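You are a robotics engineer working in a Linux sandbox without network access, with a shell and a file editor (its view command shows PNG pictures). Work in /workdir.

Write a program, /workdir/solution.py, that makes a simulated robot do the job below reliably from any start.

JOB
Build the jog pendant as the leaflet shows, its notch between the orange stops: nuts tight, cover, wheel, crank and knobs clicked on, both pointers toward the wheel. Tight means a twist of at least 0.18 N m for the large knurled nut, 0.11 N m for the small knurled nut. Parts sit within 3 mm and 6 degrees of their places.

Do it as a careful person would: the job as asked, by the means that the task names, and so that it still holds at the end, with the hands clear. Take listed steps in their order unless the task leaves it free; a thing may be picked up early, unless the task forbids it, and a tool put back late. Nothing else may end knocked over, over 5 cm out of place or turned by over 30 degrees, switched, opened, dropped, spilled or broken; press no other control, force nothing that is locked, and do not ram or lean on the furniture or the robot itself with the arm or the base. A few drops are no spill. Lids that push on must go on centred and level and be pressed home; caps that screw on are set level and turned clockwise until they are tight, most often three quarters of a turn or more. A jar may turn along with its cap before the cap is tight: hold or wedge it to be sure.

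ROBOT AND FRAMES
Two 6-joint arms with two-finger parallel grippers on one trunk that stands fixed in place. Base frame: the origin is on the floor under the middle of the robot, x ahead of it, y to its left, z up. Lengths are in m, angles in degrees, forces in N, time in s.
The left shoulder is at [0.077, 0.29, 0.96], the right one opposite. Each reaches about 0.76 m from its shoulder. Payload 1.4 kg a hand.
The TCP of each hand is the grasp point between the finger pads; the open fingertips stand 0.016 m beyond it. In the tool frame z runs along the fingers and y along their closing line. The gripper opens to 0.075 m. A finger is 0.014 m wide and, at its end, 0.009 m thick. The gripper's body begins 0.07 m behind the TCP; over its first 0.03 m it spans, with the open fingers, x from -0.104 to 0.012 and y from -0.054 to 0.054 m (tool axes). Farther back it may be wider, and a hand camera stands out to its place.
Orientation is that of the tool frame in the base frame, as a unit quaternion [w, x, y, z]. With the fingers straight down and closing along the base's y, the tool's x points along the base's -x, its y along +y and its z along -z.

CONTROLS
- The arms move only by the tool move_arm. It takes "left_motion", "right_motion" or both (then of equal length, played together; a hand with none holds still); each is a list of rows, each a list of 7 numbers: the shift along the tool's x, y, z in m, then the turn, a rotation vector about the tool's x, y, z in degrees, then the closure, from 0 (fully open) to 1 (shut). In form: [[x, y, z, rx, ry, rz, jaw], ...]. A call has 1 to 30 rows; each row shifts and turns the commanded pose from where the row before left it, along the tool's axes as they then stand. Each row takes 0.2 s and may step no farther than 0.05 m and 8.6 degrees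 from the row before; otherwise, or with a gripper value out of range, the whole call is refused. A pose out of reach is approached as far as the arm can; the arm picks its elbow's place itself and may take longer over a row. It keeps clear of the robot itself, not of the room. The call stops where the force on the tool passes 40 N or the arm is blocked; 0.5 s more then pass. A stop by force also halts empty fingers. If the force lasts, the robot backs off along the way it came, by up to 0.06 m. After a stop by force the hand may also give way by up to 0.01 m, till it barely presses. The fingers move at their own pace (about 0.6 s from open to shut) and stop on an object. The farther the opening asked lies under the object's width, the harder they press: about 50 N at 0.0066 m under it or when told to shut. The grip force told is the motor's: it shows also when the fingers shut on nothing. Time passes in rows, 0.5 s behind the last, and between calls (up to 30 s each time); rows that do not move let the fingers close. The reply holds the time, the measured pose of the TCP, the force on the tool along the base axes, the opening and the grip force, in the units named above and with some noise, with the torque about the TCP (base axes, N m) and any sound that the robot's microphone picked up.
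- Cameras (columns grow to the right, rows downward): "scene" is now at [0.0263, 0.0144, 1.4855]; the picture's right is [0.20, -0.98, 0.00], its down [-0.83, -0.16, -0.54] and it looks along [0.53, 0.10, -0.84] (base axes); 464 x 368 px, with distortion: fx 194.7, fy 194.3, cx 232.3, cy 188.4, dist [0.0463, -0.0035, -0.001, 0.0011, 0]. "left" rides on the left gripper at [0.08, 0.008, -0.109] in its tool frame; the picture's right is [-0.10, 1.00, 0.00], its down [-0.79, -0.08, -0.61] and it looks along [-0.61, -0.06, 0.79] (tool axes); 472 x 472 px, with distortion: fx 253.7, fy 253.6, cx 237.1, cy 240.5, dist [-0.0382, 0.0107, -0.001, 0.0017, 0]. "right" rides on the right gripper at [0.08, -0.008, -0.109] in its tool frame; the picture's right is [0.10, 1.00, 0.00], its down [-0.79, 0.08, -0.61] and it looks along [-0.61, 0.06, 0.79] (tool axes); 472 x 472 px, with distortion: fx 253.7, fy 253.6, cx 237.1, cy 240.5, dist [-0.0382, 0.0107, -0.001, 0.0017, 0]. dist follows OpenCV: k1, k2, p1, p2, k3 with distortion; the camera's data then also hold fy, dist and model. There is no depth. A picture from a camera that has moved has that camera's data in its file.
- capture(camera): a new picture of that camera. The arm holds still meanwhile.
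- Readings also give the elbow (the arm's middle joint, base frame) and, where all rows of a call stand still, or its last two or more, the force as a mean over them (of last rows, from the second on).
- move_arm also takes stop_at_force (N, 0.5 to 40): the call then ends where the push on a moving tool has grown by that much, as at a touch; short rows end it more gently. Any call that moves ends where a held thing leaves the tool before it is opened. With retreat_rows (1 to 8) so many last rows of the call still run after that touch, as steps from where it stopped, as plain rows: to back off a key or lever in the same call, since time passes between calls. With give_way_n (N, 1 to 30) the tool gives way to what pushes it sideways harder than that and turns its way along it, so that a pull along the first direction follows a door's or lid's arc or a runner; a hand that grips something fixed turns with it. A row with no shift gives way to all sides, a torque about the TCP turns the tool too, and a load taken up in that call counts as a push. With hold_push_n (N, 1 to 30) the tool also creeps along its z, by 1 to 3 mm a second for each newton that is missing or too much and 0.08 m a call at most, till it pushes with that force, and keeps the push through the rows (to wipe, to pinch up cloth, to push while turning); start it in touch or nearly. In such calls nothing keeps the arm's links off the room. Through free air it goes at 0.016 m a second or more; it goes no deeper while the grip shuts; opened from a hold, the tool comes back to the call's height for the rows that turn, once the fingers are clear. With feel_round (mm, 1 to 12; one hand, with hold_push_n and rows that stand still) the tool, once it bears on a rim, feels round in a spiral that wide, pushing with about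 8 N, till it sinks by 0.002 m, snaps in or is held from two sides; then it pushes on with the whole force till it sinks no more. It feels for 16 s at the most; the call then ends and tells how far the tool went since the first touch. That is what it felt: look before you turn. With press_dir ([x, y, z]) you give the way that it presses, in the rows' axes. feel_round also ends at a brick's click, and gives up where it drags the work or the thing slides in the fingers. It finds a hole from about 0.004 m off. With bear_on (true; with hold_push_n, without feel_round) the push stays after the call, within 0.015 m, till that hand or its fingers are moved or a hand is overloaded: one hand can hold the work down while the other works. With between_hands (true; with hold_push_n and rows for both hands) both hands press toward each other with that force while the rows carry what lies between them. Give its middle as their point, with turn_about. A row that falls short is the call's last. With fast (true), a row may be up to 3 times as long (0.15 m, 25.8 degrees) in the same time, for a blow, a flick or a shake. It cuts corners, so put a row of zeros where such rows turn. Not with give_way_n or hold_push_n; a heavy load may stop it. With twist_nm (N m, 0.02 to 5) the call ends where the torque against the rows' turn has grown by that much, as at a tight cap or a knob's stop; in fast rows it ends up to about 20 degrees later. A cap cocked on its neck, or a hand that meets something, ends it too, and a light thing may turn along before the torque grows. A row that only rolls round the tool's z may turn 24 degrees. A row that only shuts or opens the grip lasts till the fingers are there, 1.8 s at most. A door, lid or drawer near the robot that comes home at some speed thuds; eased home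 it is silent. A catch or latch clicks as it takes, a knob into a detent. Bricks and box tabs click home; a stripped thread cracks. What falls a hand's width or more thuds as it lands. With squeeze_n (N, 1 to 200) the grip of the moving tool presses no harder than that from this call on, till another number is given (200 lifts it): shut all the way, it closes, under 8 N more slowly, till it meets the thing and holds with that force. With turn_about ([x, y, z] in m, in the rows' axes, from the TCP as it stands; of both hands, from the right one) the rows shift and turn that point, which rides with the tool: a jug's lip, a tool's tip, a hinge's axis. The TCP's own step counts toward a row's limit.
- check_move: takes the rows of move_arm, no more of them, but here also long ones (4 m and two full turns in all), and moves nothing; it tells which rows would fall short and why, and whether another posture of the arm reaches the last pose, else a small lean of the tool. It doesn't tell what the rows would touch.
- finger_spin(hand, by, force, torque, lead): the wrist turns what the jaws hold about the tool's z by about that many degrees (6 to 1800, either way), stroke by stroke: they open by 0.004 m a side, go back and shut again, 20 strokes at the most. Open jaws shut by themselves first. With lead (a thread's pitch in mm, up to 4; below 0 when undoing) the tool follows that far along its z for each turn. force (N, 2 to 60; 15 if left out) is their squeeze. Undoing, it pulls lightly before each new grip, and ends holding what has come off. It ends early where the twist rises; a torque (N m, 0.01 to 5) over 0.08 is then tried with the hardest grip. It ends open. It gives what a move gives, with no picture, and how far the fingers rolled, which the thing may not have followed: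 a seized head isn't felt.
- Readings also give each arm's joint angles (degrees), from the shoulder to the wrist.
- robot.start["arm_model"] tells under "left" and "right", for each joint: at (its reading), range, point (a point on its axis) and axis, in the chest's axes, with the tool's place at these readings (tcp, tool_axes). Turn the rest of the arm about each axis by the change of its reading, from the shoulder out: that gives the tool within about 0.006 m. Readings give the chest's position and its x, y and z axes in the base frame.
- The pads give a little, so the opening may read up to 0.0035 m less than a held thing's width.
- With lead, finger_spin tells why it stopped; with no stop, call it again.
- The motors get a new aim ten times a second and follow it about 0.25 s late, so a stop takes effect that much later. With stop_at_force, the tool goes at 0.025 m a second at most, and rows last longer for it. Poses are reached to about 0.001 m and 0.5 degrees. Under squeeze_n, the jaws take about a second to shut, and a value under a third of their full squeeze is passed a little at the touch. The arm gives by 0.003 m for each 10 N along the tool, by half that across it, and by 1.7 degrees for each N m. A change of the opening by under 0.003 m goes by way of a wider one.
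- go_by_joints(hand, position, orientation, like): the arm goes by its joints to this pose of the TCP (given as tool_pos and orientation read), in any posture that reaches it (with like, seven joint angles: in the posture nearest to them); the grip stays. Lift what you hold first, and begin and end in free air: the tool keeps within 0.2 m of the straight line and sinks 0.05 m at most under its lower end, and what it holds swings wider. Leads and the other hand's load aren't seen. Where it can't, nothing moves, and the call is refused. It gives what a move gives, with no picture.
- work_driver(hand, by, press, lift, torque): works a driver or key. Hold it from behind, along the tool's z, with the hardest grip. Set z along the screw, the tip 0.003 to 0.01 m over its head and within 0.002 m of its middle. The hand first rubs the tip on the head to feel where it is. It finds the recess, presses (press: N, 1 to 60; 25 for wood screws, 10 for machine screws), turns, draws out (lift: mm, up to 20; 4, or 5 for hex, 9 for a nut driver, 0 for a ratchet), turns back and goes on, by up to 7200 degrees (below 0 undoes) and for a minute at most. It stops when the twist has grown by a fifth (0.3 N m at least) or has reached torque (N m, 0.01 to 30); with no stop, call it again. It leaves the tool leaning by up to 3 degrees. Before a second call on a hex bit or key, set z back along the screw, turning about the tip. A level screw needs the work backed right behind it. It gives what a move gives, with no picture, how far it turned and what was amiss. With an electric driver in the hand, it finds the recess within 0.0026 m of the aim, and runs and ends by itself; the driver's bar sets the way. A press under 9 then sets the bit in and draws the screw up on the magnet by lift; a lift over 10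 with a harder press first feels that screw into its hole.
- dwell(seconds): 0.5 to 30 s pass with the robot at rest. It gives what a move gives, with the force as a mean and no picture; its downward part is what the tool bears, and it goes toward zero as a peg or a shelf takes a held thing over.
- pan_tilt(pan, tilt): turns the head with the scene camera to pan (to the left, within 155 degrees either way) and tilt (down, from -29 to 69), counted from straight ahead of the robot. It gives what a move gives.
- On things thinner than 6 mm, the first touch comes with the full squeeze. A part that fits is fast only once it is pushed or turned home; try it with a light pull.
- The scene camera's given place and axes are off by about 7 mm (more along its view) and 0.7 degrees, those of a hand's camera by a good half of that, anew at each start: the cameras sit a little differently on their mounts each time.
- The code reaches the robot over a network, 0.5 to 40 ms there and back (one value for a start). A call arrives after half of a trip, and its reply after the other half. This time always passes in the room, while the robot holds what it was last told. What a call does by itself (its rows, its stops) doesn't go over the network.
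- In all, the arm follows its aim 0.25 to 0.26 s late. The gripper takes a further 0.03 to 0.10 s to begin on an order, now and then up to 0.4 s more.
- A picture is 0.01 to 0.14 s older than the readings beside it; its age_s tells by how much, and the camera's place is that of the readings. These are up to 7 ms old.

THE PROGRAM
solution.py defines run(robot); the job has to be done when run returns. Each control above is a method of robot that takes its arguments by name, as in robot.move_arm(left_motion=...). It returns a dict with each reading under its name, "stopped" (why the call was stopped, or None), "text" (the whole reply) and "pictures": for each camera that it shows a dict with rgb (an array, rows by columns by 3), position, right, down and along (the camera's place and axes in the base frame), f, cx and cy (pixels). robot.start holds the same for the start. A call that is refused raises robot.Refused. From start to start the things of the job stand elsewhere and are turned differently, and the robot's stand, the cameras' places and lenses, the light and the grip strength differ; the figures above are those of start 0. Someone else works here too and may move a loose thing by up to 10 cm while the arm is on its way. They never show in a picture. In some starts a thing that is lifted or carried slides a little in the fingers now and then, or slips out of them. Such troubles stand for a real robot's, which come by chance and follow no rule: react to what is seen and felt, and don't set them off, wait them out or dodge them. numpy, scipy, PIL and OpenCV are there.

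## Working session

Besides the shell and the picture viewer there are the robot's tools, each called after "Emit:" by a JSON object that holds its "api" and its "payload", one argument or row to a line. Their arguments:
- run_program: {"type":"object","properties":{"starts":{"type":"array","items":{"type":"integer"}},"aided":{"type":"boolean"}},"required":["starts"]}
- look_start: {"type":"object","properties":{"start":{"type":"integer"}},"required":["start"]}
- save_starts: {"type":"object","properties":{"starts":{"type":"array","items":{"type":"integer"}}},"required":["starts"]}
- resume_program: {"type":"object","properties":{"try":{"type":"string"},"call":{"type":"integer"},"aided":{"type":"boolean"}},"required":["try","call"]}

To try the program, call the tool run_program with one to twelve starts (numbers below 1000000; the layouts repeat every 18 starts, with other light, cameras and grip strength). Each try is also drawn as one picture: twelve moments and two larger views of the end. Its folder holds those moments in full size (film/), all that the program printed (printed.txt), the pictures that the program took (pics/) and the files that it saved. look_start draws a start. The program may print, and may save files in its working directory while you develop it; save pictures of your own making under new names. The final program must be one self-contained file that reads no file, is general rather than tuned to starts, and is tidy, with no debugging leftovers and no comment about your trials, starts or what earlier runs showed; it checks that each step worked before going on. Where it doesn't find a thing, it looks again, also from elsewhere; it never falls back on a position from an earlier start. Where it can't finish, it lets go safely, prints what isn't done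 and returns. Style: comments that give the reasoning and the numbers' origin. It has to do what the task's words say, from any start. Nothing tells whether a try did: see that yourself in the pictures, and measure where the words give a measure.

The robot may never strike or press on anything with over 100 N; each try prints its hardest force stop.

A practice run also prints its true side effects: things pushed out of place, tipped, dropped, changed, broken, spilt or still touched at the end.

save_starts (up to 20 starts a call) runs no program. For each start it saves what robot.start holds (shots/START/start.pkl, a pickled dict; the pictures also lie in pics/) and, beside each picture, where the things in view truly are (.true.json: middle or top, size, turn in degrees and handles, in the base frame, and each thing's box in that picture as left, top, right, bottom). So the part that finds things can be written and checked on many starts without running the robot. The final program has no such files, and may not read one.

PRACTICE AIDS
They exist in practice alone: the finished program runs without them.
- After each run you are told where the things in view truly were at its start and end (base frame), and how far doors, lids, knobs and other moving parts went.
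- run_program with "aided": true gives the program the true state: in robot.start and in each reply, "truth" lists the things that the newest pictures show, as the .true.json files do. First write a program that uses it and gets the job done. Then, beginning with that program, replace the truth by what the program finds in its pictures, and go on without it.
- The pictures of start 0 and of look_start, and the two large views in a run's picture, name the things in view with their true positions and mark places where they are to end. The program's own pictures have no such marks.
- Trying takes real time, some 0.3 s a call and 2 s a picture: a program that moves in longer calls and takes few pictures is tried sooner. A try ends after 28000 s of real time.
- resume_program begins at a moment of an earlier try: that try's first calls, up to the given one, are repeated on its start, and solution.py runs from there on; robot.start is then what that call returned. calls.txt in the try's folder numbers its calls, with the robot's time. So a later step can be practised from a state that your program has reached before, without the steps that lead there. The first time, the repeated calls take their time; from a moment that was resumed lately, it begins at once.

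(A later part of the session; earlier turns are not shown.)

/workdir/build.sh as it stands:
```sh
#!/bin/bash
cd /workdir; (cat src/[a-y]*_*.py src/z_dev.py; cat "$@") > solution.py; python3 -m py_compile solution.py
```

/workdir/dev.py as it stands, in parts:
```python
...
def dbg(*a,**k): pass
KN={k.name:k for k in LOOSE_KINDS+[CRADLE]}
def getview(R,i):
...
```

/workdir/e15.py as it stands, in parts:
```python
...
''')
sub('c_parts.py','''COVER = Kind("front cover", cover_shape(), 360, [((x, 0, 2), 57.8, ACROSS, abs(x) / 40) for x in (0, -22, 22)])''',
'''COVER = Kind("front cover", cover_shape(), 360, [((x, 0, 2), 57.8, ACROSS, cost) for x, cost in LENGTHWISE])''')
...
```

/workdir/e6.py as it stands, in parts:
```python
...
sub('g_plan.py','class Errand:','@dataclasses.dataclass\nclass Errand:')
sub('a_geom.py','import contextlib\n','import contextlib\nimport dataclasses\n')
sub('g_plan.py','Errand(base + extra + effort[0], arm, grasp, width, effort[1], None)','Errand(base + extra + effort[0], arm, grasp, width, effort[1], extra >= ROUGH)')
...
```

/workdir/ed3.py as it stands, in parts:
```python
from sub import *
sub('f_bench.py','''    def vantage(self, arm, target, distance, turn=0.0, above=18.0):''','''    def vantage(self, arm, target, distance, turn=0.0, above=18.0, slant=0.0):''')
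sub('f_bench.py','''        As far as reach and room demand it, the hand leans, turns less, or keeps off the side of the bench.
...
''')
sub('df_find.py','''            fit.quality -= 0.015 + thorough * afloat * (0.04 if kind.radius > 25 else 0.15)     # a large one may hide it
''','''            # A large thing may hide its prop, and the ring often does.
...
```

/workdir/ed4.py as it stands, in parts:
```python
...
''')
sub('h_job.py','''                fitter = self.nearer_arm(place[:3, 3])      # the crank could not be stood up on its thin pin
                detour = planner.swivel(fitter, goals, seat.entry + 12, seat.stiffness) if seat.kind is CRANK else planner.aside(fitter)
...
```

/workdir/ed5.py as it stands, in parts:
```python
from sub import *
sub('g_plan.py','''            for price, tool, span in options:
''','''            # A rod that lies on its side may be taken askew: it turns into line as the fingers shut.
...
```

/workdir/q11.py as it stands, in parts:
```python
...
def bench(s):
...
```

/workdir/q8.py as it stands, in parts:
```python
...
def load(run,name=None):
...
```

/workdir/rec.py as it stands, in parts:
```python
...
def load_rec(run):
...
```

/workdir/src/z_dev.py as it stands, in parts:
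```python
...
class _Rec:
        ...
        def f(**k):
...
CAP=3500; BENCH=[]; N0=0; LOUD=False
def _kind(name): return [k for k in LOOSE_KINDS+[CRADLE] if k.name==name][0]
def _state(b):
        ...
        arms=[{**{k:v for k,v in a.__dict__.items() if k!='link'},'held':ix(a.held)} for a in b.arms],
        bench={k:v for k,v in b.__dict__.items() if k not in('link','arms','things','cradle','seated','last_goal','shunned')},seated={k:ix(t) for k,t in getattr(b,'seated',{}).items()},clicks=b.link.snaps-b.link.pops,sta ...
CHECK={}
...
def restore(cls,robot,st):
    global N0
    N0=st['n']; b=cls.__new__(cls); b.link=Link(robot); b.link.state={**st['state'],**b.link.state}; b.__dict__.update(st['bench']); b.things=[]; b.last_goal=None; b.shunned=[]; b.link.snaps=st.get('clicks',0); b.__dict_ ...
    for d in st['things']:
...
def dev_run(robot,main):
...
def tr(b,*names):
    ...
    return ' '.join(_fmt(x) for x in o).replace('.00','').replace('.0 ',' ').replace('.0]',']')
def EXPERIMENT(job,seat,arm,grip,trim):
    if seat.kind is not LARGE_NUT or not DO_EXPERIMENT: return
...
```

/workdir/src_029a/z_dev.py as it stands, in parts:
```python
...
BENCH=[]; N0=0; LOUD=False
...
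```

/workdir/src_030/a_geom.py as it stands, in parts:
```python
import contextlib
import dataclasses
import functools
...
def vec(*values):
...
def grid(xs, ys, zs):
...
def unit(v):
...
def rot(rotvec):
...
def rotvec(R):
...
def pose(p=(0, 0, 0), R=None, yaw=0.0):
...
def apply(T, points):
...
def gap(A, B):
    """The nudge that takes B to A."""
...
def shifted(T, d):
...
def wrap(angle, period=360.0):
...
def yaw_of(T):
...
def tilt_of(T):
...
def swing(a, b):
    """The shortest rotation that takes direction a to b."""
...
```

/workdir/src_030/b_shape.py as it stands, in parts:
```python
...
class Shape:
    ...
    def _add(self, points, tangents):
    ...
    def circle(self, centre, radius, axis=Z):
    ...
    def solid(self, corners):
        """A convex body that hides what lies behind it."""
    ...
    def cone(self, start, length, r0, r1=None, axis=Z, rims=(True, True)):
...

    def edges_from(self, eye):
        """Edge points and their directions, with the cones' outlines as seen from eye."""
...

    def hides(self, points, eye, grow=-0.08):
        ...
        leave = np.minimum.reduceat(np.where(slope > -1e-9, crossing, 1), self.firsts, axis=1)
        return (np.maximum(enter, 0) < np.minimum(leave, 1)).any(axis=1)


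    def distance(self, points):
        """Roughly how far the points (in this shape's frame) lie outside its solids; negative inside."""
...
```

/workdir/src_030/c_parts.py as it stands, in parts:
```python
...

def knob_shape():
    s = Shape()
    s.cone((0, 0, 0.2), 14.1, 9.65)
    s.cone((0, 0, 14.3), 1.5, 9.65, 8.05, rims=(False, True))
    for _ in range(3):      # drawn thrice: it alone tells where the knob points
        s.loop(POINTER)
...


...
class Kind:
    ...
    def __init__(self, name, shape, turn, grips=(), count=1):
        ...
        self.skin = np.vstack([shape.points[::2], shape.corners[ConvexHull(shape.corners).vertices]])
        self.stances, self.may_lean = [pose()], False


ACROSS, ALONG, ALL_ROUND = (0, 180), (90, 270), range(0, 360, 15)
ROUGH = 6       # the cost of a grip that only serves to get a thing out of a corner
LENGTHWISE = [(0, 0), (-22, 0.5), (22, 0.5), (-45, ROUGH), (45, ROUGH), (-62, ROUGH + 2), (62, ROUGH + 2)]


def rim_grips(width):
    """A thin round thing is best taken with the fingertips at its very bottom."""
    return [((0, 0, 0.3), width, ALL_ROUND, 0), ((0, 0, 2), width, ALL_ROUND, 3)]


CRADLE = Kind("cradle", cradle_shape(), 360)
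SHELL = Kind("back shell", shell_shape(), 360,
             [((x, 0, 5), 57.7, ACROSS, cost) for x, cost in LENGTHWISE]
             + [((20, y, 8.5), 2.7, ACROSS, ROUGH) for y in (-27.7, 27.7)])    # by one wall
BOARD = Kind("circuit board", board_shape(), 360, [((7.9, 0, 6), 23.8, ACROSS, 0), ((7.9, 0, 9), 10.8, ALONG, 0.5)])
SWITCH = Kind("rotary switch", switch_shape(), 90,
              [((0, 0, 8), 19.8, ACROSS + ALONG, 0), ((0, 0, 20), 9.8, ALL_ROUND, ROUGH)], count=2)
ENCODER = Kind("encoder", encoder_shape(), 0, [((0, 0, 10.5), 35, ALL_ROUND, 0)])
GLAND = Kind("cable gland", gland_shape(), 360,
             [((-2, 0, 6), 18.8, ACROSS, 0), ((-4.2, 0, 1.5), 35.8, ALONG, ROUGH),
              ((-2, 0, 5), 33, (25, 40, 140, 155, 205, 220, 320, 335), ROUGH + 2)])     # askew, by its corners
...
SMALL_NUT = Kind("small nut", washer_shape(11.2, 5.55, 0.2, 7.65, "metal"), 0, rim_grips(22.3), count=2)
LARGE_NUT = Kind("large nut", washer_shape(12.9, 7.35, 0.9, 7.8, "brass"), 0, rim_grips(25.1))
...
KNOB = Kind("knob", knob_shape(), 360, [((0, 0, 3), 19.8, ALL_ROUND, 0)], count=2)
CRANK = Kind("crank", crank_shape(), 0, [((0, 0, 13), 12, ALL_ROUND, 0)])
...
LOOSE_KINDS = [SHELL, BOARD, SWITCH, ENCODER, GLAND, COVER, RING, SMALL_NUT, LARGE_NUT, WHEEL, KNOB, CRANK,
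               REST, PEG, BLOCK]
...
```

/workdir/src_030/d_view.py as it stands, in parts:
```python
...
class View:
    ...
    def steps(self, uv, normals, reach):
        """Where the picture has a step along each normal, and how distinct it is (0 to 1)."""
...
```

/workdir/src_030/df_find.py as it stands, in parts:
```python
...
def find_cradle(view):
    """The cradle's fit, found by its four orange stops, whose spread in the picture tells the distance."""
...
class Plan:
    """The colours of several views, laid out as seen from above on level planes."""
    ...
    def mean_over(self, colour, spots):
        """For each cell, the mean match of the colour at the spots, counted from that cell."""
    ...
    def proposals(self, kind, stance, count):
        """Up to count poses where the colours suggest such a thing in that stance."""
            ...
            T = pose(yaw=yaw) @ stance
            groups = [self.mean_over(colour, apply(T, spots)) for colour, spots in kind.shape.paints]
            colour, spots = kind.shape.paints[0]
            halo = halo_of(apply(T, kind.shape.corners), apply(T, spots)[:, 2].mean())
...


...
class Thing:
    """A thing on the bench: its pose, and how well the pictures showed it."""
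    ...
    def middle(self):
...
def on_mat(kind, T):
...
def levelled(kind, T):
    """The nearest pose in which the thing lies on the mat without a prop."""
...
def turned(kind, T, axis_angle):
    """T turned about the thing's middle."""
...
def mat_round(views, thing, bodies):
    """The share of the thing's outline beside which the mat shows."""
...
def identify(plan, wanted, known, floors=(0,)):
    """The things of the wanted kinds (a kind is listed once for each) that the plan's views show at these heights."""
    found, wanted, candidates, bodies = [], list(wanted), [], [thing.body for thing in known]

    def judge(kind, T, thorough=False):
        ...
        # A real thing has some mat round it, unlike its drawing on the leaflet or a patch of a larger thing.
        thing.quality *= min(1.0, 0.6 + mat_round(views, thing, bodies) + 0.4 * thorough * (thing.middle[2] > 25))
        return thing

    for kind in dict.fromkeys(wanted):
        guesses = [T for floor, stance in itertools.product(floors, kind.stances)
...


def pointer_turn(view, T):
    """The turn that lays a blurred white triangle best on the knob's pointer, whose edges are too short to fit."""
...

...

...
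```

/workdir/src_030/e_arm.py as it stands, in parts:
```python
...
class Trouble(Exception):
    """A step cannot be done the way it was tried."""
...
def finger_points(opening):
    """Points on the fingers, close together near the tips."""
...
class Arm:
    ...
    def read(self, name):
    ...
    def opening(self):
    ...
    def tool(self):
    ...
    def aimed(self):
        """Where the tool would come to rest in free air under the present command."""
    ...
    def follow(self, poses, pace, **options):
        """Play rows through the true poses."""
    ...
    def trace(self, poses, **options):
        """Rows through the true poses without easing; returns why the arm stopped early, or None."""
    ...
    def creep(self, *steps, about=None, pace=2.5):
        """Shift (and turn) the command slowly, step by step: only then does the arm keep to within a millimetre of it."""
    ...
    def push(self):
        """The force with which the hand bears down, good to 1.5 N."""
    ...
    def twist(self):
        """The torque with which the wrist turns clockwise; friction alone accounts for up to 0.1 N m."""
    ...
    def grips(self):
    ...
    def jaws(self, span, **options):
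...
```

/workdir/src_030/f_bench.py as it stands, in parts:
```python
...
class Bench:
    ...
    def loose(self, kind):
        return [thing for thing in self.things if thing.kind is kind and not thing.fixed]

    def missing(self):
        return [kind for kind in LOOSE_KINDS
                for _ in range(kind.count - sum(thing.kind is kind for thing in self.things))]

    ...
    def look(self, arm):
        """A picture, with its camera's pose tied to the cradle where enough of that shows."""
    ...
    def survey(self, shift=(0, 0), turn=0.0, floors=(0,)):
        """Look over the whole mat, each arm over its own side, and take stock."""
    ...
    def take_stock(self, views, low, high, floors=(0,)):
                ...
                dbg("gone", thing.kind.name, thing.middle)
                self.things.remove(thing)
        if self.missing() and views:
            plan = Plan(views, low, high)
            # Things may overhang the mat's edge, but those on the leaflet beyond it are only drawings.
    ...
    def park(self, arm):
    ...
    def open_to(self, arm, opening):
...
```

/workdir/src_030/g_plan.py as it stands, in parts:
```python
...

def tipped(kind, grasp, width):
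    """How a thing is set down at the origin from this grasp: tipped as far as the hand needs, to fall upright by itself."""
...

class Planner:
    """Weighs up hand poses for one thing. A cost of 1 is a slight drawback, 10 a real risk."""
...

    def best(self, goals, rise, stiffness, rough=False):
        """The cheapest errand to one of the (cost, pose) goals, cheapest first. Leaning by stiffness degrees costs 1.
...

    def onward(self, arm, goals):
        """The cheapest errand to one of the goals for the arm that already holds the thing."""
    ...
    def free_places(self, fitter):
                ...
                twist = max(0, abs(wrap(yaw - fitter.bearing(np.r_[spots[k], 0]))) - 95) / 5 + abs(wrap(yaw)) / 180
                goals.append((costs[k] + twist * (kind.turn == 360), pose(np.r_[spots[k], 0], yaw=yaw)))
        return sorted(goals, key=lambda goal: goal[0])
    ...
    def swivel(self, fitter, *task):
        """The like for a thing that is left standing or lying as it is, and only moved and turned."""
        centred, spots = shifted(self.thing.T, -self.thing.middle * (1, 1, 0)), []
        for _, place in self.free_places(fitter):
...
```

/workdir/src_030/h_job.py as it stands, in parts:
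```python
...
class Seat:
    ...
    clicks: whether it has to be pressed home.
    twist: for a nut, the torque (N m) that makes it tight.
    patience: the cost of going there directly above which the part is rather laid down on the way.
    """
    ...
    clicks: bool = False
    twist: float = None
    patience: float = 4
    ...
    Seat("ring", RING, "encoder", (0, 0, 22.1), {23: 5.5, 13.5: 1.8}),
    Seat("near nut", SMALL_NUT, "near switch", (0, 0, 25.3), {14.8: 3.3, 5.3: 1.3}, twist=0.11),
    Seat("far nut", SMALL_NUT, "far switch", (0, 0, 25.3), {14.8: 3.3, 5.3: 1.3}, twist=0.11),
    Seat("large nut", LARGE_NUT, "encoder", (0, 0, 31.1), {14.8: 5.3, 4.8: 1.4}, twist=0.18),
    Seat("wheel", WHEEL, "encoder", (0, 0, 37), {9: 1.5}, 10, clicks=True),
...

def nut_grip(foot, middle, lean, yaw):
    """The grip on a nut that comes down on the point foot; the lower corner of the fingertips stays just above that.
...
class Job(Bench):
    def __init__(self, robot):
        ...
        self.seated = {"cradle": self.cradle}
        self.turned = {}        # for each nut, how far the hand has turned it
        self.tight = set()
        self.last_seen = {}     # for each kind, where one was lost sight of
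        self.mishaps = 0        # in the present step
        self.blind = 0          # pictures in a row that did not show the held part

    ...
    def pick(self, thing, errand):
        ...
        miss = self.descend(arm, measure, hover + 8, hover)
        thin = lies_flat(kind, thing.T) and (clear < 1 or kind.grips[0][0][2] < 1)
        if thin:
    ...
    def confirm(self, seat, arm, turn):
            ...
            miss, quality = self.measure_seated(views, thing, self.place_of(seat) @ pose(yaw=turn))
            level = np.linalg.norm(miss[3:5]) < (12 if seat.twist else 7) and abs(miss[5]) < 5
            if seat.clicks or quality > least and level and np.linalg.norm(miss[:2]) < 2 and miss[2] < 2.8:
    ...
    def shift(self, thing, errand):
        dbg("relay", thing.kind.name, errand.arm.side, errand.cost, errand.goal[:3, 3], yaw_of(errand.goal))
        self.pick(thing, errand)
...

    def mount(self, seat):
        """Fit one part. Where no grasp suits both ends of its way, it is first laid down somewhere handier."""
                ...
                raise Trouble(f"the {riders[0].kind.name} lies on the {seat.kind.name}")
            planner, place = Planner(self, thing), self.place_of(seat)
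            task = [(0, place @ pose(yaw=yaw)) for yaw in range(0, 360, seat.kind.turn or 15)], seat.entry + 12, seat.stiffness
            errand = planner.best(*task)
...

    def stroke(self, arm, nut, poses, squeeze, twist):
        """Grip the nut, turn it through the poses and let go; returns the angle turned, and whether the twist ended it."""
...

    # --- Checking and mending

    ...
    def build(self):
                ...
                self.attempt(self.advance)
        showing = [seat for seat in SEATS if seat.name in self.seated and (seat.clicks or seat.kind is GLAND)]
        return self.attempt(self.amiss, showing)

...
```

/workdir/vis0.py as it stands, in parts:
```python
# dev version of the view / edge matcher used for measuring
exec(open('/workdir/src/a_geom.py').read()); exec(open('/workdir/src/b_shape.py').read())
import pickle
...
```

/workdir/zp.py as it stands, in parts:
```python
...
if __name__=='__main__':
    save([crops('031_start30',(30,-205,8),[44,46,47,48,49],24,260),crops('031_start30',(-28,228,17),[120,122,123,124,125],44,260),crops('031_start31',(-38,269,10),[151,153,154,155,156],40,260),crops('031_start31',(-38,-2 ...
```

```bash
cd /workdir; cat > e10.py <<'E'
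from sub import *
# ---- nuts
between('h_job.py','''    def stroke(self, arm, nut, poses, squeeze, twist):''','''    # --- Checking and mending''','''    @contextlib.contextmanager
    def gripping(self, arm, nut, squeeze):
        """Hold the nut for a stroke. What the hand felt only counts if the nut was still in the fingers at its end."""
        width = 2 * nut.kind.radius
        arm.jaws(0, squeeze_n=squeeze)
        if abs(arm.opening() - width) > 3:
            raise Trouble(f"the fingers did not get the {nut.kind.name}")
        yield
        if abs(arm.opening() - width) > 3:
            raise Trouble(f"the fingers have slipped off the {nut.kind.name}")
        arm.jaws(width + self.LOOSE, squeeze_n=200)

    def pull(self, arm, grip, yaw):
        """Pull the held nut on till the wrist reads more than PULL; returns the last yaw and the highest reading.

        That much twist would wrench the cover off, so the hand bears down with 10 N meanwhile. It stiffens
        by 0.06 N m a degree at the thread's end, hence the small steps.
        """
        most, pressed = 0.0, -Z * 20
        arm.follow([shifted(grip(yaw), pressed)], 2.5)
        while yaw > -25 and most < self.PULL and not self.sprung():
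            step = 3 if arm.twist() < 0.25 else 2
            arm.trace([shifted(grip(yaw - step * share / 3), pressed) for share in (1, 2, 3)])
            yaw, most = yaw - step, max(most, arm.twist())
            dbg("  pull", yaw, arm.twist(), vec(*arm.read("contact_force")), arm.opening(), quiet=True)
        arm.follow([shifted(grip(yaw + 3), pressed), grip(yaw + 3)], 4)
        return yaw + 3, most

    def tighten(self, seat):
        """Run the nut down its thread by strokes of the wrist, and pull it tight."""
        nut, foot = self.seated[seat.name], self.place_of(seat)[:3, 3] - Z * self.THREAD
        (arm, free_grip), yaw, trim = self.wrench(seat, foot), self.STROKE, np.zeros(3)
        progress = self.nuts.setdefault(seat.name, Progress())

        def grip(yaw):
            return shifted(free_grip(yaw), trim)

        def measure(rise=0.0):
            self.look(arm)
            return gap(shifted(free_grip(yaw), Z * rise), arm.tool())

        def line_up(start, within, rise=0.0):
            """Swing the open hand back to the start of a stroke, and centre it on the nut."""
            nonlocal yaw, trim
            if abs(yaw - start) > 1:
                arm.trace([grip(yaw + share * (start - yaw)) for share in (0.1, 0.3, 0.55, 0.78, 0.93, 1)], fast=True)
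            yaw = start
            for _ in range(3):
                miss = measure(rise)[:3]
                dbg("  nut miss", miss, trim, arm.push())
                trim = np.clip(trim + 0.3 * miss, -4, 5)
                if np.linalg.norm(miss) < within:
                    break
                arm.follow([shifted(grip(yaw), share * miss) for share in (0.7, 0)], 2.5)

        self.open_to(arm, 2 * nut.kind.radius + self.LOOSE)
        self.travel(arm, shifted(grip(yaw), Z * 25))
        self.descend(arm, measure, 25, 15)
        arm.creep(-Z * 15)
        for _ in range(32):
            nut.T = shifted(self.place_of(seat), -Z * min(self.THREAD, progress.turned / 400))
            if progress.snug and (seat.kind is SMALL_NUT or progress.pulled):
                break
            if progress.snug:
                line_up(25, 2.2, rise=1.5)      # high enough that the fingertips do not rub on the ring
                with self.gripping(arm, nut, 50):
                    yaw, most = self.pull(arm, grip, yaw)
                progress.pulls.append(most)
                dbg("pulled", yaw, most, tr(self, "nut"))
            else:
                # The last part is turned slowly, since the arm runs on for 0.3 s after a stop, and with a firmer
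                # grip: the pads need 1 N of squeeze for each 0.011 N m, and some to spare.
                last = progress.turned > 1000 or progress.stops
                yaws = np.linspace(30, -30, 31) if last else np.linspace(self.STROKE, -self.STROKE, 11)
                line_up(yaws[0], 3 if last else 4.5)
                with self.gripping(arm, nut, 27 if last else 15):
                    stopped = "torque" in str(arm.trace([grip(each) for each in yaws[1:]], twist_nm=self.SNUG))
                    angle = gap(grip(yaw), arm.aimed())[5]
                    dbg("stroke", angle, "twist", arm.twist(), vec(*arm.read("contact_force")), arm.opening(), stopped, tr(self, "nut"))
                progress.note(angle, stopped)
                yaw -= angle
            if self.sprung():
                raise Trouble("a part has sprung off")
        else:
            raise Trouble(f"the {seat.name} does not get tight")
        arm.creep(Z * 22)
        down = shifted(self.place_of(seat), -Z * self.THREAD)
        miss, quality = self.measure_seated(self.two_views(arm, foot), nut, down)
        nut.T = down
        if quality > 0.25 and miss[2] > 2:
            del self.nuts[seat.name]
            raise Trouble(f"the {seat.name} is not down")
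        self.tight.add(seat.name)

''')
sub('h_job.py','''def nut_grip(foot''','''class Progress:
    """How far a nut has come, by what the wrist has felt."""

    # The stop on twist comes when the nut has about 0.03 N m less than is asked: a quarter over the small nut's
    # 0.11 N m. The large nut is then pulled on by the wrist's reading, of which up to 0.12 N m is friction.
    SNUG, PULL = 0.17, 0.46

    def __init__(self):
        self.turned, self.stops, self.pulls = 0.0, 0, []

    def note(self, angle, stopped):
        self.turned += angle
        self.stops = self.stops + 1 if stopped and angle < 25 else int(stopped)

    @property
    def snug(self):
        """Whether a fresh grip has met the twist at once. Before the nut's three turns that is doubted longer."""
        return self.stops >= (2 if self.turned > 1050 else 4)

    @property
    def pulled(self):
        """Whether it has had the full pull, or three that were at least a quarter over the large nut's 0.18 N m."""
        return sum(3 * (most >= self.PULL) + (most > 0.345) for most in self.pulls) >= 3


def nut_grip(foot''')
sub('h_job.py','self.PULL and not','Progress.PULL and not')
sub('h_job.py','twist_nm=self.SNUG','twist_nm=Progress.SNUG')
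sub('h_job.py','''        self.turned = {}        # for each nut, how far the hand has turned it
''','''        self.nuts = {}          # the Progress of each nut
''')
sub('h_job.py','''        self.last_seen = {}     # for each kind, where one was lost sight of
''','''        self.last_seen = {}     # for each kind, where one was lost sight of
        self.facing = Z         # which way the top of the part that was rolled last pointed
''')
sub('h_job.py','''    twist: for a nut, the torque (N m) that makes it tight.
''','''    screws: whether it has to be turned tight.
''')
sub('h_job.py','twist: float = None','screws: bool = False')
sub('h_job.py','twist=0.11','screws=True'); sub('h_job.py','twist=0.18','screws=True'); sub('h_job.py','seat.twist','seat.screws')
sub('h_job.py','''        showing = [seat for seat in SEATS if seat.name in self.seated and (seat.clicks or seat.kind is GLAND)]
        return self.attempt(self.amiss, showing)''','''        return self.attempt(self.amiss, [seat for seat in SEATS if seat.name in self.seated and seat.clicks])''')
between('z_dev.py','def EXPERIMENT',None,'')
sub('z_dev.py',"b.__dict__.setdefault('turned',{});","b.__dict__.setdefault('nuts',{}); b.__dict__.setdefault('facing',Z);")
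sub('z_dev.py',"'last_goal','shunned')","'last_goal','shunned','nuts','last_seen')")
sub('z_dev.py',"b.shunned=[];","b.shunned=[]; b.last_seen={};")

# ---- toppled kinds
sub('b_shape.py','''    def edges_from(self, eye):''','''    def moved(self, T):
        """The same shape in the pose T."""
        s = Shape()
        s._add(apply(T, self.points), self.tangents @ T[:3, :3].T)
        s.rounds = [(apply(T, start), *sizes, T[:3, :3] @ axis) for start, *sizes, axis in self.rounds]
        s.paints = [(colour, apply(T, spots)) for colour, spots in self.paints]
        for corners in self.hulls:
            s.solid(apply(T, corners))
        return s

    def edges_from(self, eye):''')
sub('b_shape.py','''.any(axis=1)


    def distance''','''.any(axis=1)

    def distance''')
sub('c_parts.py','''def knob_shape():
    s = Shape()
    s.cone((0, 0, 0.2), 14.1, 9.65)
    s.cone((0, 0, 14.3), 1.5, 9.65, 8.05, rims=(False, True))
    for _''','''def knob_body():
    s = Shape()
    s.cone((0, 0, 0.2), 14.1, 9.65)
    s.cone((0, 0, 14.3), 1.5, 9.65, 8.05, rims=(False, True))
    s.circle(vec(0, 0, 0.2), 3.1)
    return s


def knob_shape():
    s = knob_body()
    for _''')
sub('c_parts.py','''        self.stances, self.may_lean = [pose()], False
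''','''        self.stances, self.may_lean = [pose()], False
        self.part, self.falls = self, []    # what it is when it stands upright, and what it may be after a fall
        self.roll, self.slack = 0, 2 * self.radius      # see Toppled


class Toppled(Kind):
    """A part that has fallen over by tilt toward x, as a kind of its own that stands on the origin.

    centre: the height on the part's axis that comes to lie over the origin.
    slack: by how much a roll back toward upright may fall short, so that the part surely goes the rest by itself.
    paints: in the part's own frame. The first is on what is now its top.
    """

    def __init__(self, part, tilt, centre, slack, turn, grips, *paints, body=None):
        shape, self.stance = copy.copy(body or part.shape), pose(R=rot(Y * tilt)) @ pose(-Z * centre)
        self.stance[2, 3] -= apply(self.stance, np.vstack(shape.hulls))[:, 2].min()
        shape.paints = [(colour, grid(*spots)) for colour, *spots in paints]
        super().__init__(f"{part.name} tipped by {tilt} degrees", shape.moved(self.stance), turn, grips)
        self.part, self.roll, self.slack = part, 90 if tilt == 180 else tilt, slack
''')
sub('a_geom.py','import dataclasses','import copy\nimport dataclasses')
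open('src/c_parts.py','a').write('''
# The slacks are about half of the angle from which the part still falls back on its foot.
SWITCH.falls = [Toppled(SWITCH, 90, 10, 22, 360, [((0, 0, 3), 19.8, ACROSS, 0), ((13, 0, 4), 9.8, ACROSS, ROUGH)],
                        ("navy", [-9.8], (-6, 0, 6), (3, 9, 15)))]
ENCODER.falls = [Toppled(ENCODER, tilt, 10, 42, 360, [((0, 0, 10), 35, ACROSS, 0), ((15, 0, 3), 14, ACROSS, ROUGH)],
                         ("mirror", [-17.8], (-8, 0, 8), (3, 9, 15)), ("mirror", [-7], [0], (24, 28, 32)))
                 for tilt in (90, 118)]     # on its side, and on its rim and the tip of its shaft
KNOB_ENDS = ("metal", (-6, 6), (-4, 0, 4), [0.2]), ("blue", (-5.5, 5.5), (-3, 0, 3), [15.8])
KNOB.falls = [Toppled(KNOB, 90, 8, 25, 360, [((0, 0, 2.5), 19.8, ACROSS, 0), ((0, 0, 3), 15.8, ALONG, ROUGH)],
                      ("metal", [-9.65], (-4, 0, 4), (2, 7, 12)), *KNOB_ENDS, body=knob_body()),
              Toppled(KNOB, 180, 8, 25, 0, [((0, 0, 3), 19.8, ALL_ROUND, 0)], *KNOB_ENDS, body=knob_body())]
UPSIDE_DOWN = {}    # a nut looks the same either way up, so this is only found out on its thread
for nut in (SMALL_NUT, LARGE_NUT):
    (metal, _), across = nut.shape.paints[0], nut.grips[0][1]
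    nut.falls = [Toppled(nut, 90, 4, 45, 180, [((0, 0, 4), across, ACROSS, 0), ((0, 0, 10), 7.5, ALONG, ROUGH)],
                         (metal, [-nut.radius], (-5, 0, 5), (2.5, 5.5)))]
    UPSIDE_DOWN[nut] = Toppled(nut, 180, 4, 15, 0, nut.grips[:1], (metal, (-7, 7), (-7, 7), [0.2]))
''')
sub('df_find.py','''            groups = [self.mean_over(colour, apply(T, spots)) for colour, spots in kind.shape.paints]
''','''            groups = [self.mean_over(colour, apply(T, spots)) for colour, spots in kind.shape.paints[:1 if kind.roll else None]]
''')
between('df_find.py','''    for kind in dict.fromkeys(wanted):''','''def pointer_turn''','''    # At first all parts stand upright; what is sought later may have fallen.
    for kind in [kind for part in dict.fromkeys(wanted) for kind in [part] + part.falls * (len(known) > 1)]:
        guesses = [T for floor, stance in itertools.product(floors, kind.stances)
                   for T in plan.proposals(kind, shifted(stance, Z * floor), wanted.count(kind.part) + 3)]
        judged = [judge(kind, T) for T in guesses if len(floors) > 1 or not any(map(Thing(kind, T).clashes, known))]
        judged.sort(key=lambda thing: -thing.quality)
        if len(floors) > 1 and kind.grips:      # it is a stray, which may lie anyhow
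            judged = [judge(kind, thing.T, True) for thing in judged[:3] if thing.quality > 0.15]
        candidates += judged
    for thing in sorted(candidates, key=lambda thing: -thing.quality):
        dbg("  candidate", thing.kind.name, thing.quality, thing.middle, quiet=True)
        if thing.quality > 0.36 and thing.kind.part in wanted and not any(map(thing.clashes, known + found)):
            wanted.remove(thing.kind.part)
            found.append(thing)
    return found


''')
sub('f_bench.py','if thing.kind is kind and not thing.fixed','if thing.kind.part is kind and not thing.fixed')
sub('f_bench.py','sum(thing.kind is kind for','sum(thing.kind.part is kind for')

# ---- planner
between('g_plan.py','def tipped(','class Planner','''def tipped(kind, grasp, width, roll=0):
    """How a thing is set down at the origin from this grasp, rolled over by that much toward -x or, if round, any way.

    It is left tipped as far as the hand needs, to fall the rest by itself.
    """
    closing = unit(grasp[:3, 1] * (1, 1, 0))
    R = swing(grasp[:3, 1], closing)
    lean = np.degrees(np.arctan2(*-(R @ grasp[:3, :3])[2, ::2]))
    final = np.clip(lean + roll * (closing[1] if kind.turn else -1), -30, 50)
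    T = on_mat(kind, turned(kind, pose(), rotvec(rot(closing * (lean - final)) @ R)))
    return shifted(T, Z * max(0.0, 0.3 - apply(T @ grasp, finger_points(round(width + 8)))[:, 2].min()))


''')
between('g_plan.py','    def best(self','    def onward','''    def best(self, goals, rise, stiffness, rough=False, roll=0):
        """The cheapest errand to one of the (cost, pose) goals, cheapest first. Leaning by stiffness degrees costs 1.

        A rough errand only has to leave the thing on the mat, rolled over by that much.
        """
        kind, best = self.thing.kind, None
        upright = tilt_of(self.thing.T) < 45
        leans = (-30, -20, 30, 40, 45, 50, 54, 58) if roll else [*range(-30, 51, 10), 35, 45]
        for lean in sorted(leans if upright else range(-130, 131, 10), key=abs):
            base, picks = (lean / stiffness) ** 2 if upright else abs(lean) / 30, []
            if best and base >= best.cost:
                break
            for arm, (extra, grasp, width) in itertools.product(self.bench.arms, grasps(self.thing, lean)):
                effort = (rough and not roll or extra < ROUGH) and self.effort(arm, self.thing.T @ grasp, width, (3, 4.5, 7), 40)
                if effort:
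                    picks.append(Errand(base + extra + effort[0], arm, grasp, width, effort[1], extra >= ROUGH))
            for pick in sorted(picks, key=lambda pick: pick.cost)[:12]:
                tip = tipped(kind, pick.grasp, pick.width, roll) if rough and kind is not CRANK else pose()
                short = abs(tilt_of(tip) - roll)
                pick.cost += (short / (4 + kind.slack / 4)) ** 2
                for cost, goal in goals if short < kind.slack else ():
                    if best and pick.cost + cost >= best.cost:
                        break
                    effort = self.effort(pick.arm, goal @ tip @ pick.grasp, pick.width, (2.5,), rise)
                    if effort and (not best or pick.cost + cost + effort[0] < best.cost):
                        best = dataclasses.replace(pick, cost=pick.cost + cost + effort[0], goal=goal @ tip)
        return best

''')
sub('g_plan.py','twist * (kind.turn == 360)','twist * (kind.turn == 360 and not kind.roll)')
sub('g_plan.py','''        centred, spots = shifted(self.thing.T, -self.thing.middle * (1, 1, 0)), []''','''        centred, spots = shifted(levelled(self.thing.kind, self.thing.T), -self.thing.middle * (1, 1, 0)), []''')

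# ---- job
sub('h_job.py','''    def mount(self, seat):''','''    def lose(self, thing):
        self.things.remove(thing)
        self.last_seen[thing.kind.part] = thing.middle

    def roll_over(self, thing):
        """Roll a toppled part toward upright, or else lay it where that can be done; tells whether either could be."""
        kind, planner = thing.kind, Planner(self, thing)
        if kind.turn == 180 and thing.T[:3, 0] @ self.facing < 0:       # a nut's two faces look alike
            thing.T = thing.T @ pose(yaw=180)
        task = planner.free_places(self.arms[0]), 30, 60, True, kind.roll
        errand = planner.best(*task)
        dbg("roll", kind.name, errand and errand.cost)
        if errand is None or errand.cost > 16:
            detour = planner.swivel(self.arms[0], *task)
            errand = detour if detour and (errand is None or detour.cost + 2 < errand.cost) else errand
        if errand:
            self.shift(thing, errand)
            self.facing = (errand.goal @ kind.stance)[:3, 2]
            # The hand keeps clear of it as if it stood; how it has really come to rest is left to the pictures.
            thing.kind, thing.T = kind.part, pose(errand.goal[:3, 3] * (1, 1, 0))
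            self.park(errand.arm)
            self.lose(thing)
        return errand is not None

    def mount(self, seat):''')
sub('h_job.py','''            planner, place = Planner(self, thing), self.place_of(seat)
''','''            if thing.kind.roll:
                if self.roll_over(thing) or self.clear_away(beside):
                    return
                break
            planner, place = Planner(self, thing), self.place_of(seat)
''')
sub('h_job.py','''                self.things.remove(thing)
                self.last_seen[thing.kind] = thing.middle
''','''                self.lose(thing)
''')
sub('h_job.py','''            level = np.linalg.norm(miss[3:5])''','''            if seat.screws and quality > least and miss[2] < -1.8:      # its thread only takes from one side
                thing.kind = UPSIDE_DOWN[seat.kind]
                raise Trouble(f"the {seat.name} is upside down")
            level = np.linalg.norm(miss[3:5])''')
sub('h_job.py','''(clear < 1 or kind.grips[0][0][2] < 1)''','''(clear < 1 or kind.grips[0][0][2] < 1)''')
sub('h_job.py','''            dbg("relay", thing.kind.name''' if False else '''        dbg("relay", thing.kind.name, errand.arm.side, errand.cost, errand.goal[:3, 3], yaw_of(errand.goal))''','''        dbg("relay", thing.kind.name, errand.arm.side, errand.cost, errand.goal[:3, 3], yaw_of(errand.goal), "lean", 180 - tilt_of(errand.grasp), "tilt", tilt_of(errand.goal))''')
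sub('z_dev.py',"def _kind(name): return [k for k in LOOSE_KINDS+[CRADLE] if k.name==name][0]","def _kind(name): return [k for p in LOOSE_KINDS+[CRADLE] for k in [p]+p.falls+list(UPSIDE_DOWN.values()) if k.name==name][0]")
s=open('dev.py').read().replace("KN={k.name:k for k in LOOSE_KINDS+[CRADLE]}","KN={k.name:k for p in LOOSE_KINDS+[CRADLE] for k in [p]+p.falls+list(UPSIDE_DOWN.values())}"); open('dev.py','w').write(s)
E
python3 e10.py && ./build.sh t_job.py && cat > q33.py <<'E'
# identify on the drop-test pictures
from dev import *
import time,re,sys
def dbg(*a,**k):
    if a[0]=='  candidate' and a[2]>.3: OUT.append('%s %.2f %s'%(a[1].replace(' tipped by','').replace(' degrees',''),a[2],a[3].round()))
for run in ('031_start27','031_start30','031_start31'):
    R=load_rec(run)
    for line in open('runs/%s/log.txt'%run):
        m=re.search(r'DROP (.*) (tilt|move) \S+ \S+ (\d+) \[(.*?)\] (\S+) \[(.*)\]',line)
        if not m: continue
        kind=KN[m[1]]; p=np.array(m[4].split(),float); ids=eval(m[6])
        if not kind.falls: continue
        for n in (1,3):
            views=[getview(R,i) for i in ids[:n]]
            known=[Thing(KN[nm],T) for nm,T in views[0].named]
            OUT=[]; t0=time.time()
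            import dev; dev.dbg=dbg
            found=identify(Plan(views,p[:2]-170,p[:2]+170),[kind],known)
            print(run[-2:],m[1],'tilt',m[3],p,'n',n,'%.1fs'%(time.time()-t0),'|',' | '.join(OUT[:4]))
E
python3 q33.py
```

```text
27 knob tilt 0 [  35. -243.    8.] n 1 0.9s | knob 0.65 [  36. -243.    8.]
27 knob tilt 0 [  35. -243.    8.] n 3 1.7s | knob 0.52 [  36. -246.    7.]
27 rotary switch tilt 90 [136. 160.  10.] n 1 0.7s | rotary switch 90 0.60 [130. 168.  10.] | rotary switch 0.36 [131. 168.  20.]
27 rotary switch tilt 90 [136. 160.  10.] n 3 1.5s | rotary switch 90 0.59 [130. 167.  10.] | rotary switch 0.37 [131. 167.  20.]
27 encoder tilt 0 [136.  55.  23.] n 1 2.1s | encoder 0.56 [136.  57.  24.] | encoder 118 0.40 [133.  58.  18.] | encoder 118 0.40 [ 59. 188.  20.]
27 encoder tilt 0 [136.  55.  23.] n 3 4.4s | encoder 0.53 [136.  54.  21.] | encoder 118 0.40 [ 59. 188.  20.] | encoder 118 0.38 [130.  59.  19.]
27 knob tilt 0 [ 97. -63.   8.] n 1 0.5s | knob 0.65 [ 97. -64.   8.] | knob 180 0.36 [  -4. -216.    9.]
27 knob tilt 0 [ 97. -63.   8.] n 3 1.1s | knob 0.53 [ 97. -67.   8.] | knob 180 0.34 [  -3. -221.    8.]
27 rotary switch tilt 0 [177. 214.  20.] n 1 0.5s | rotary switch 0.50 [179. 215.  20.] | rotary switch 90 0.34 [178. 215.  10.]
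27 rotary switch tilt 0 [177. 214.  20.] n 3 1.3s | rotary switch 0.55 [179. 213.  20.] | rotary switch 90 0.34 [178. 213.  10.]
27 large nut tilt 0 [  70. -162.    4.] n 1 0.7s | large nut 0.64 [  67. -165.   10.] | large nut 90 0.45 [  68. -165.   12.] | large nut 90 0.38 [  64. -168.   12.]
27 large nut tilt 0 [  70. -162.    4.] n 3 1.6s | large nut 0.62 [  70. -162.    4.] | large nut 90 0.36 [  70. -163.   12.] | large nut 90 0.33 [  69. -163.   12.]
30 knob tilt 180 [  30. -205.    8.] n 1 0.8s | knob 180 0.63 [  32. -205.    8.] | knob 90 0.34 [  32. -205.   10.]
30 knob tilt 180 [  30. -205.    8.] n 3 1.1s | knob 180 0.63 [  32. -205.    8.] | knob 90 0.34 [  32. -205.   10.]
30 rotary switch tilt 0 [ 78. 151.  20.] n 1 0.5s | rotary switch 0.31 [ 78. 153.  20.]
30 rotary switch tilt 0 [ 78. 151.  20.] n 3 1.4s | rotary switch 0.52 [ 79. 151.  20.]
30 small nut tilt 0 [  93. -260.    4.] n 1 0.5s | small nut 0.59 [  94. -258.    3.] | small nut 90 0.36 [  94. -258.   11.]
30 small nut tilt 0 [  93. -260.    4.] n 3 1.2s | small nut 0.61 [  94. -259.    3.]
30 encoder tilt 119 [-28. 228.  17.] n 1 1.2s | encoder 118 0.32 [130. 139.  19.]
30 encoder tilt 119 [-28. 228.  17.] n 3 2.6s | 
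30 knob tilt 0 [  98. -105.    8.] n 1 1.3s | knob 0.62 [  99. -105.    7.] | knob 90 0.38 [ 225. -283.   10.]
30 knob tilt 0 [  98. -105.    8.] n 3 2.3s | knob 0.61 [  99. -104.    7.] | knob 90 0.31 [265.  58.  10.]
30 rotary switch tilt 90 [-108.  279.   10.] n 1 0.5s | rotary switch 90 0.50 [-96. 280.   9.] | rotary switch 0.37 [-94. 280.  20.]
30 rotary switch tilt 90 [-108.  279.   10.] n 3 1.0s | rotary switch 90 0.50 [-96. 280.   9.] | rotary switch 0.37 [-94. 280.  20.]
31 knob tilt 0 [121. 112.   8.] n 1 0.9s | knob 0.59 [121. 112.   7.]
31 knob tilt 0 [121. 112.   8.] n 3 1.7s | knob 0.60 [121. 112.   8.]
31 small nut tilt 90 [ -38. -287.   12.] n 1 0.7s | small nut 90 0.69 [ -37. -287.   11.] | small nut 90 0.33 [  41. -278.   11.]
31 small nut tilt 90 [ -38. -287.   12.] n 3 1.5s | small nut 90 0.69 [ -37. -287.   11.]
31 encoder tilt 0 [ 86. 238.  23.] n 1 1.2s | encoder 0.43 [ 85. 240.  23.]
31 encoder tilt 0 [ 86. 238.  23.] n 3 2.8s | encoder 0.48 [ 86. 239.  23.]
31 knob tilt 0 [ 124. -163.    8.] n 1 0.7s | knob 0.57 [ 125. -163.    8.]
31 knob tilt 0 [ 124. -163.    8.] n 3 2.1s | knob 0.59 [ 125. -162.    7.]
31 rotary switch tilt 90 [-38. 269.  10.] n 1 0.5s | rotary switch 90 0.48 [-37. 260.  10.]
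31 rotary switch tilt 90 [-38. 269.  10.] n 3 1.1s | rotary switch 90 0.46 [-37. 260.  10.]
31 large nut tilt 180 [   0. -188.    4.] n 1 0.7s | large nut 0.67 [   1. -188.    7.] | large nut 90 0.34 [   3. -198.   13.] | large nut 90 0.34 [   3. -198.   13.]
31 large nut tilt 180 [   0. -188.    4.] n 3 1.7s | large nut 0.67 [   1. -188.    7.] | large nut 90 0.36 [   2. -197.   13.] | large nut 90 0.33 [   8. -199.   13.]
31 small nut tilt 0 [  33. -276.    4.] n 1 0.4s | small nut 0.65 [  34. -276.    3.]
31 small nut tilt 0 [  33. -276.    4.] n 3 1.0s | small nut 0.59 [  34. -278.    3.]
```

```bash
cd /workdir; python3 - <<'E'
from sub import *
sub('df_find.py','''        thing.quality *= min(1.0, 0.6 + mat_round(views, thing, bodies) + 0.4 * thorough * (thing.middle[2] > 25))
''','''        thing.quality *= min(1.0, 0.6 + mat_round(views, thing, bodies) + 0.4 * thorough * (thing.middle[2] > 25))
        thing.quality -= 0.07 * bool(kind.roll)     # the toppled kinds have fewer colours to tell them by
''')
E
cat > q34.py <<'E'
# dry plan of rolls
import q8
from q8 import *
import dev
rng=np.random.default_rng(0)
for run in ('030_start24','030_start31'):
  b,R=load(run,'shell on')
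  for part in (SWITCH,ENCODER,KNOB,SMALL_NUT):
    for kind in part.falls:
      for yaw in rng.uniform(-180,180,2):
        t=b.loose(part)[0]; old=t.kind,t.T; t.kind,t.T=kind,pose(t.T[:3,3]*(1,1,0),yaw=yaw)
        t0=time.time(); P=Planner(b,t); task=P.free_places(b.arms[0]),30,60,True,kind.roll
        e=P.best(*task); f=lambda e:e and '%s c%.1f lean %.0f tilt %.0f drop %.1f'%(e.arm.side,e.cost,180-tilt_of(e.grasp),tilt_of(e.goal),apply(e.goal,kind.shape.corners)[:,2].min())
        s=None
        if e is None or e.cost>16: s=P.swivel(b.arms[0],*task)
        print(kind.name,t.T[:2,3].round(),round(yaw),'|',f(e),'|',f(s),'%.1fs'%(time.time()-t0)); t.kind,t.T=old
  for name,k in (('near nut',SMALL_NUT),('far nut',SMALL_NUT),('large nut',LARGE_NUT)):
    b,R=load(run,name+' on'); t=b.seated.pop(name); t.fixed=False; t.kind=kind=UPSIDE_DOWN[k]; t.T=shifted(t.T,-3*Z)
    t0=time.time(); P=Planner(b,t); task=P.free_places(b.arms[0]),30,60,True,kind.roll; e=P.best(*task)
    print(name,f(e),e and yaw_of(t.T@e.grasp@pose(yaw=180)),'%.1fs'%(time.time()-t0))
E
python3 q34.py
```

```text
rotary switch tipped by 90 degrees [124. 298.] 49 | None | left c8.1 lean 10 tilt 0 drop 0.0 10.0s
rotary switch tipped by 90 degrees [124. 298.] -83 | left c7.7 lean 45 tilt 75 drop 0.0 | None 2.9s
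encoder tipped by 90 degrees [ 91. 226.] -165 | left c3.3 lean 40 tilt 70 drop 0.0 | None 2.9s
encoder tipped by 90 degrees [ 91. 226.] -174 | left c3.2 lean 40 tilt 70 drop 0.0 | None 3.6s
encoder tipped by 118 degrees [ 91. 226.] 113 | left c20.8 lean 30 tilt 80 drop 0.0 | left c10.5 lean 0 tilt 0 drop 0.0 6.3s
encoder tipped by 118 degrees [ 91. 226.] 149 | None | left c9.9 lean 0 tilt 0 drop 0.0 5.8s
knob tipped by 90 degrees [154.  -1.] 38 | None | left c7.6 lean 20 tilt 0 drop 0.0 11.0s
knob tipped by 90 degrees [154.  -1.] 83 | left c4.0 lean 30 tilt 80 drop 0.0 | None 3.0s
knob tipped by 180 degrees [154.  -1.] 16 | left c4.9 lean 45 tilt 75 drop 0.0 | None 6.7s
knob tipped by 180 degrees [154.  -1.] 157 | left c4.3 lean 45 tilt 75 drop 0.0 | None 6.5s
small nut tipped by 90 degrees [  22. -261.] 114 | left c4.2 lean 40 tilt 70 drop 2.7 | None 3.0s
small nut tipped by 90 degrees [  22. -261.] -179 | left c4.8 lean 45 tilt 75 drop 3.5 | None 4.1s
near nut right c8.7 lean 58 tilt 88 drop 0.0 44.99897002307808 7.2s
far nut right c9.5 lean 58 tilt 88 drop 0.0 30.080391863026307 8.5s
large nut left c7.9 lean 54 tilt 84 drop 0.0 0.17072445291757343 8.3s
rotary switch tipped by 90 degrees [126.  72.] 129 | left c6.6 lean 40 tilt 70 drop 0.0 | None 2.0s
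rotary switch tipped by 90 degrees [126.  72.] -168 | left c11.5 lean 40 tilt 70 drop 0.0 | None 2.7s
encoder tipped by 90 degrees [ 53. 316.] 83 | None | left c4.0 lean 10 tilt 0 drop 0.0 6.7s
encoder tipped by 90 degrees [ 53. 316.] -117 | left c4.9 lean 30 tilt 80 drop 0.0 | None 2.8s
encoder tipped by 118 degrees [ 53. 316.] 131 | None | left c10.8 lean 0 tilt 0 drop 0.0 4.8s
encoder tipped by 118 degrees [ 53. 316.] 15 | None | left c9.3 lean 0 tilt 0 drop 0.0 5.5s
knob tipped by 90 degrees [142. -11.] -72 | None | left c8.8 lean 20 tilt 0 drop 0.0 9.2s
knob tipped by 90 degrees [142. -11.] -28 | None | left c8.6 lean 20 tilt 0 drop 0.0 8.5s
knob tipped by 180 degrees [142. -11.] -170 | left c4.6 lean 45 tilt 75 drop 0.0 | None 7.4s
knob tipped by 180 degrees [142. -11.] -135 | left c4.5 lean 45 tilt 75 drop 0.0 | None 8.3s
small nut tipped by 90 degrees [ -19. -308.] 61 | None | right c12.8 lean 30 tilt 0 drop 0.0 14.6s
small nut tipped by 90 degrees [ -19. -308.] 53 | None | right c12.6 lean 30 tilt 0 drop 0.0 15.3s
near nut right c8.6 lean 58 tilt 88 drop 0.0 60.049277572273624 7.3s
far nut right c8.5 lean 58 tilt 88 drop 0.0 29.427201236029727 9.5s
large nut left c7.1 lean 58 tilt 88 drop 0.0 -30.18701826894502 11.7s
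```

```bash
cd /workdir; cat > t_roll.py <<'E'
TN={KNOB:'selector knob',SWITCH:'rotary switch',SMALL_NUT:'small knurled nut',LARGE_NUT:'large knurled nut',ENCODER:'round encoder'}
def tilts(job,kind): return [t['tilt'] for t in job.link.state['truth'] if t['name']==TN[kind]]
def refind(job,kind):
    job.search(kind,job.last_seen.pop(kind,None))
    fallen=[t for t in job.loose(kind) if t.kind.roll]
    say('  found',[t.kind.name[-11:] for t in job.loose(kind)],tilts(job,kind))
    if fallen and job.inspect(fallen[0],job.nearer_arm(fallen[0].middle+Y*-40)): return fallen[0]
OUT=[]
def say(*a): dbg('SAY',*a)
def topple(job,kind,rng,roll=90):
    thing=job.fetch(kind)
    if job.neighbours(thing)[0]: return
    P=Planner(job,thing); slack,kind.slack=kind.slack,30
    e=P.best(P.free_places(job.arms[0]),30,60,True,roll); kind.slack=slack
    if e is None: return say('no topple',kind.name)
    job.shift(thing,e); thing.T=pose(e.goal[:3,3]*(1,1,0)); job.park(e.arm); job.lose(thing); job.facing=e.goal[:3,2]
    return refind(job,kind)
def main(robot):
    job=Job(robot); BENCH[:]=[job]; job.find_cradle(); job.survey()
    rng=np.random.default_rng(int(abs(job.arms[0].errors[0])*1000))
    for kind in (SWITCH,KNOB,(SMALL_NUT,LARGE_NUT)[rng.integers(2)],ENCODER):
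        try:
            say('==',kind.name); thing=topple(job,kind,rng)
            if thing and rng.random()<0.5:
                P=Planner(job,thing); y=rng.integers(12)*30
                e=P.best([(c,T) for c,T in P.free_places(job.arms[0]) if abs(wrap(yaw_of(T)-y))<50],30,20,True)
                if e:
                    job.shift(thing,e); job.facing=(e.goal@thing.kind.stance)[:3,2]; job.park(e.arm); job.lose(thing); say('turned'); thing=refind(job,kind)
            if thing and kind is KNOB and thing.kind.turn: thing.T=thing.T@pose(yaw=180)
            for k in range(6):
                if not thing: break
                try: ok=job.roll_over(thing)
                except Trouble as t: say('TROUBLE',t); job.let_go(); ok=True
                if not ok: say('no roll'); break
                thing=refind(job,kind)
            print(kind.name,k,tilts(job,kind))
        except Trouble as t:
            say('TROUBLE',t); print(kind.name,str(t)[:60])
            with contextlib.suppress(Trouble): job.let_go()
CAP=1700
def run(robot): dev_run(robot,main)
E
./build.sh t_roll.py
```

```text
(no output)
```

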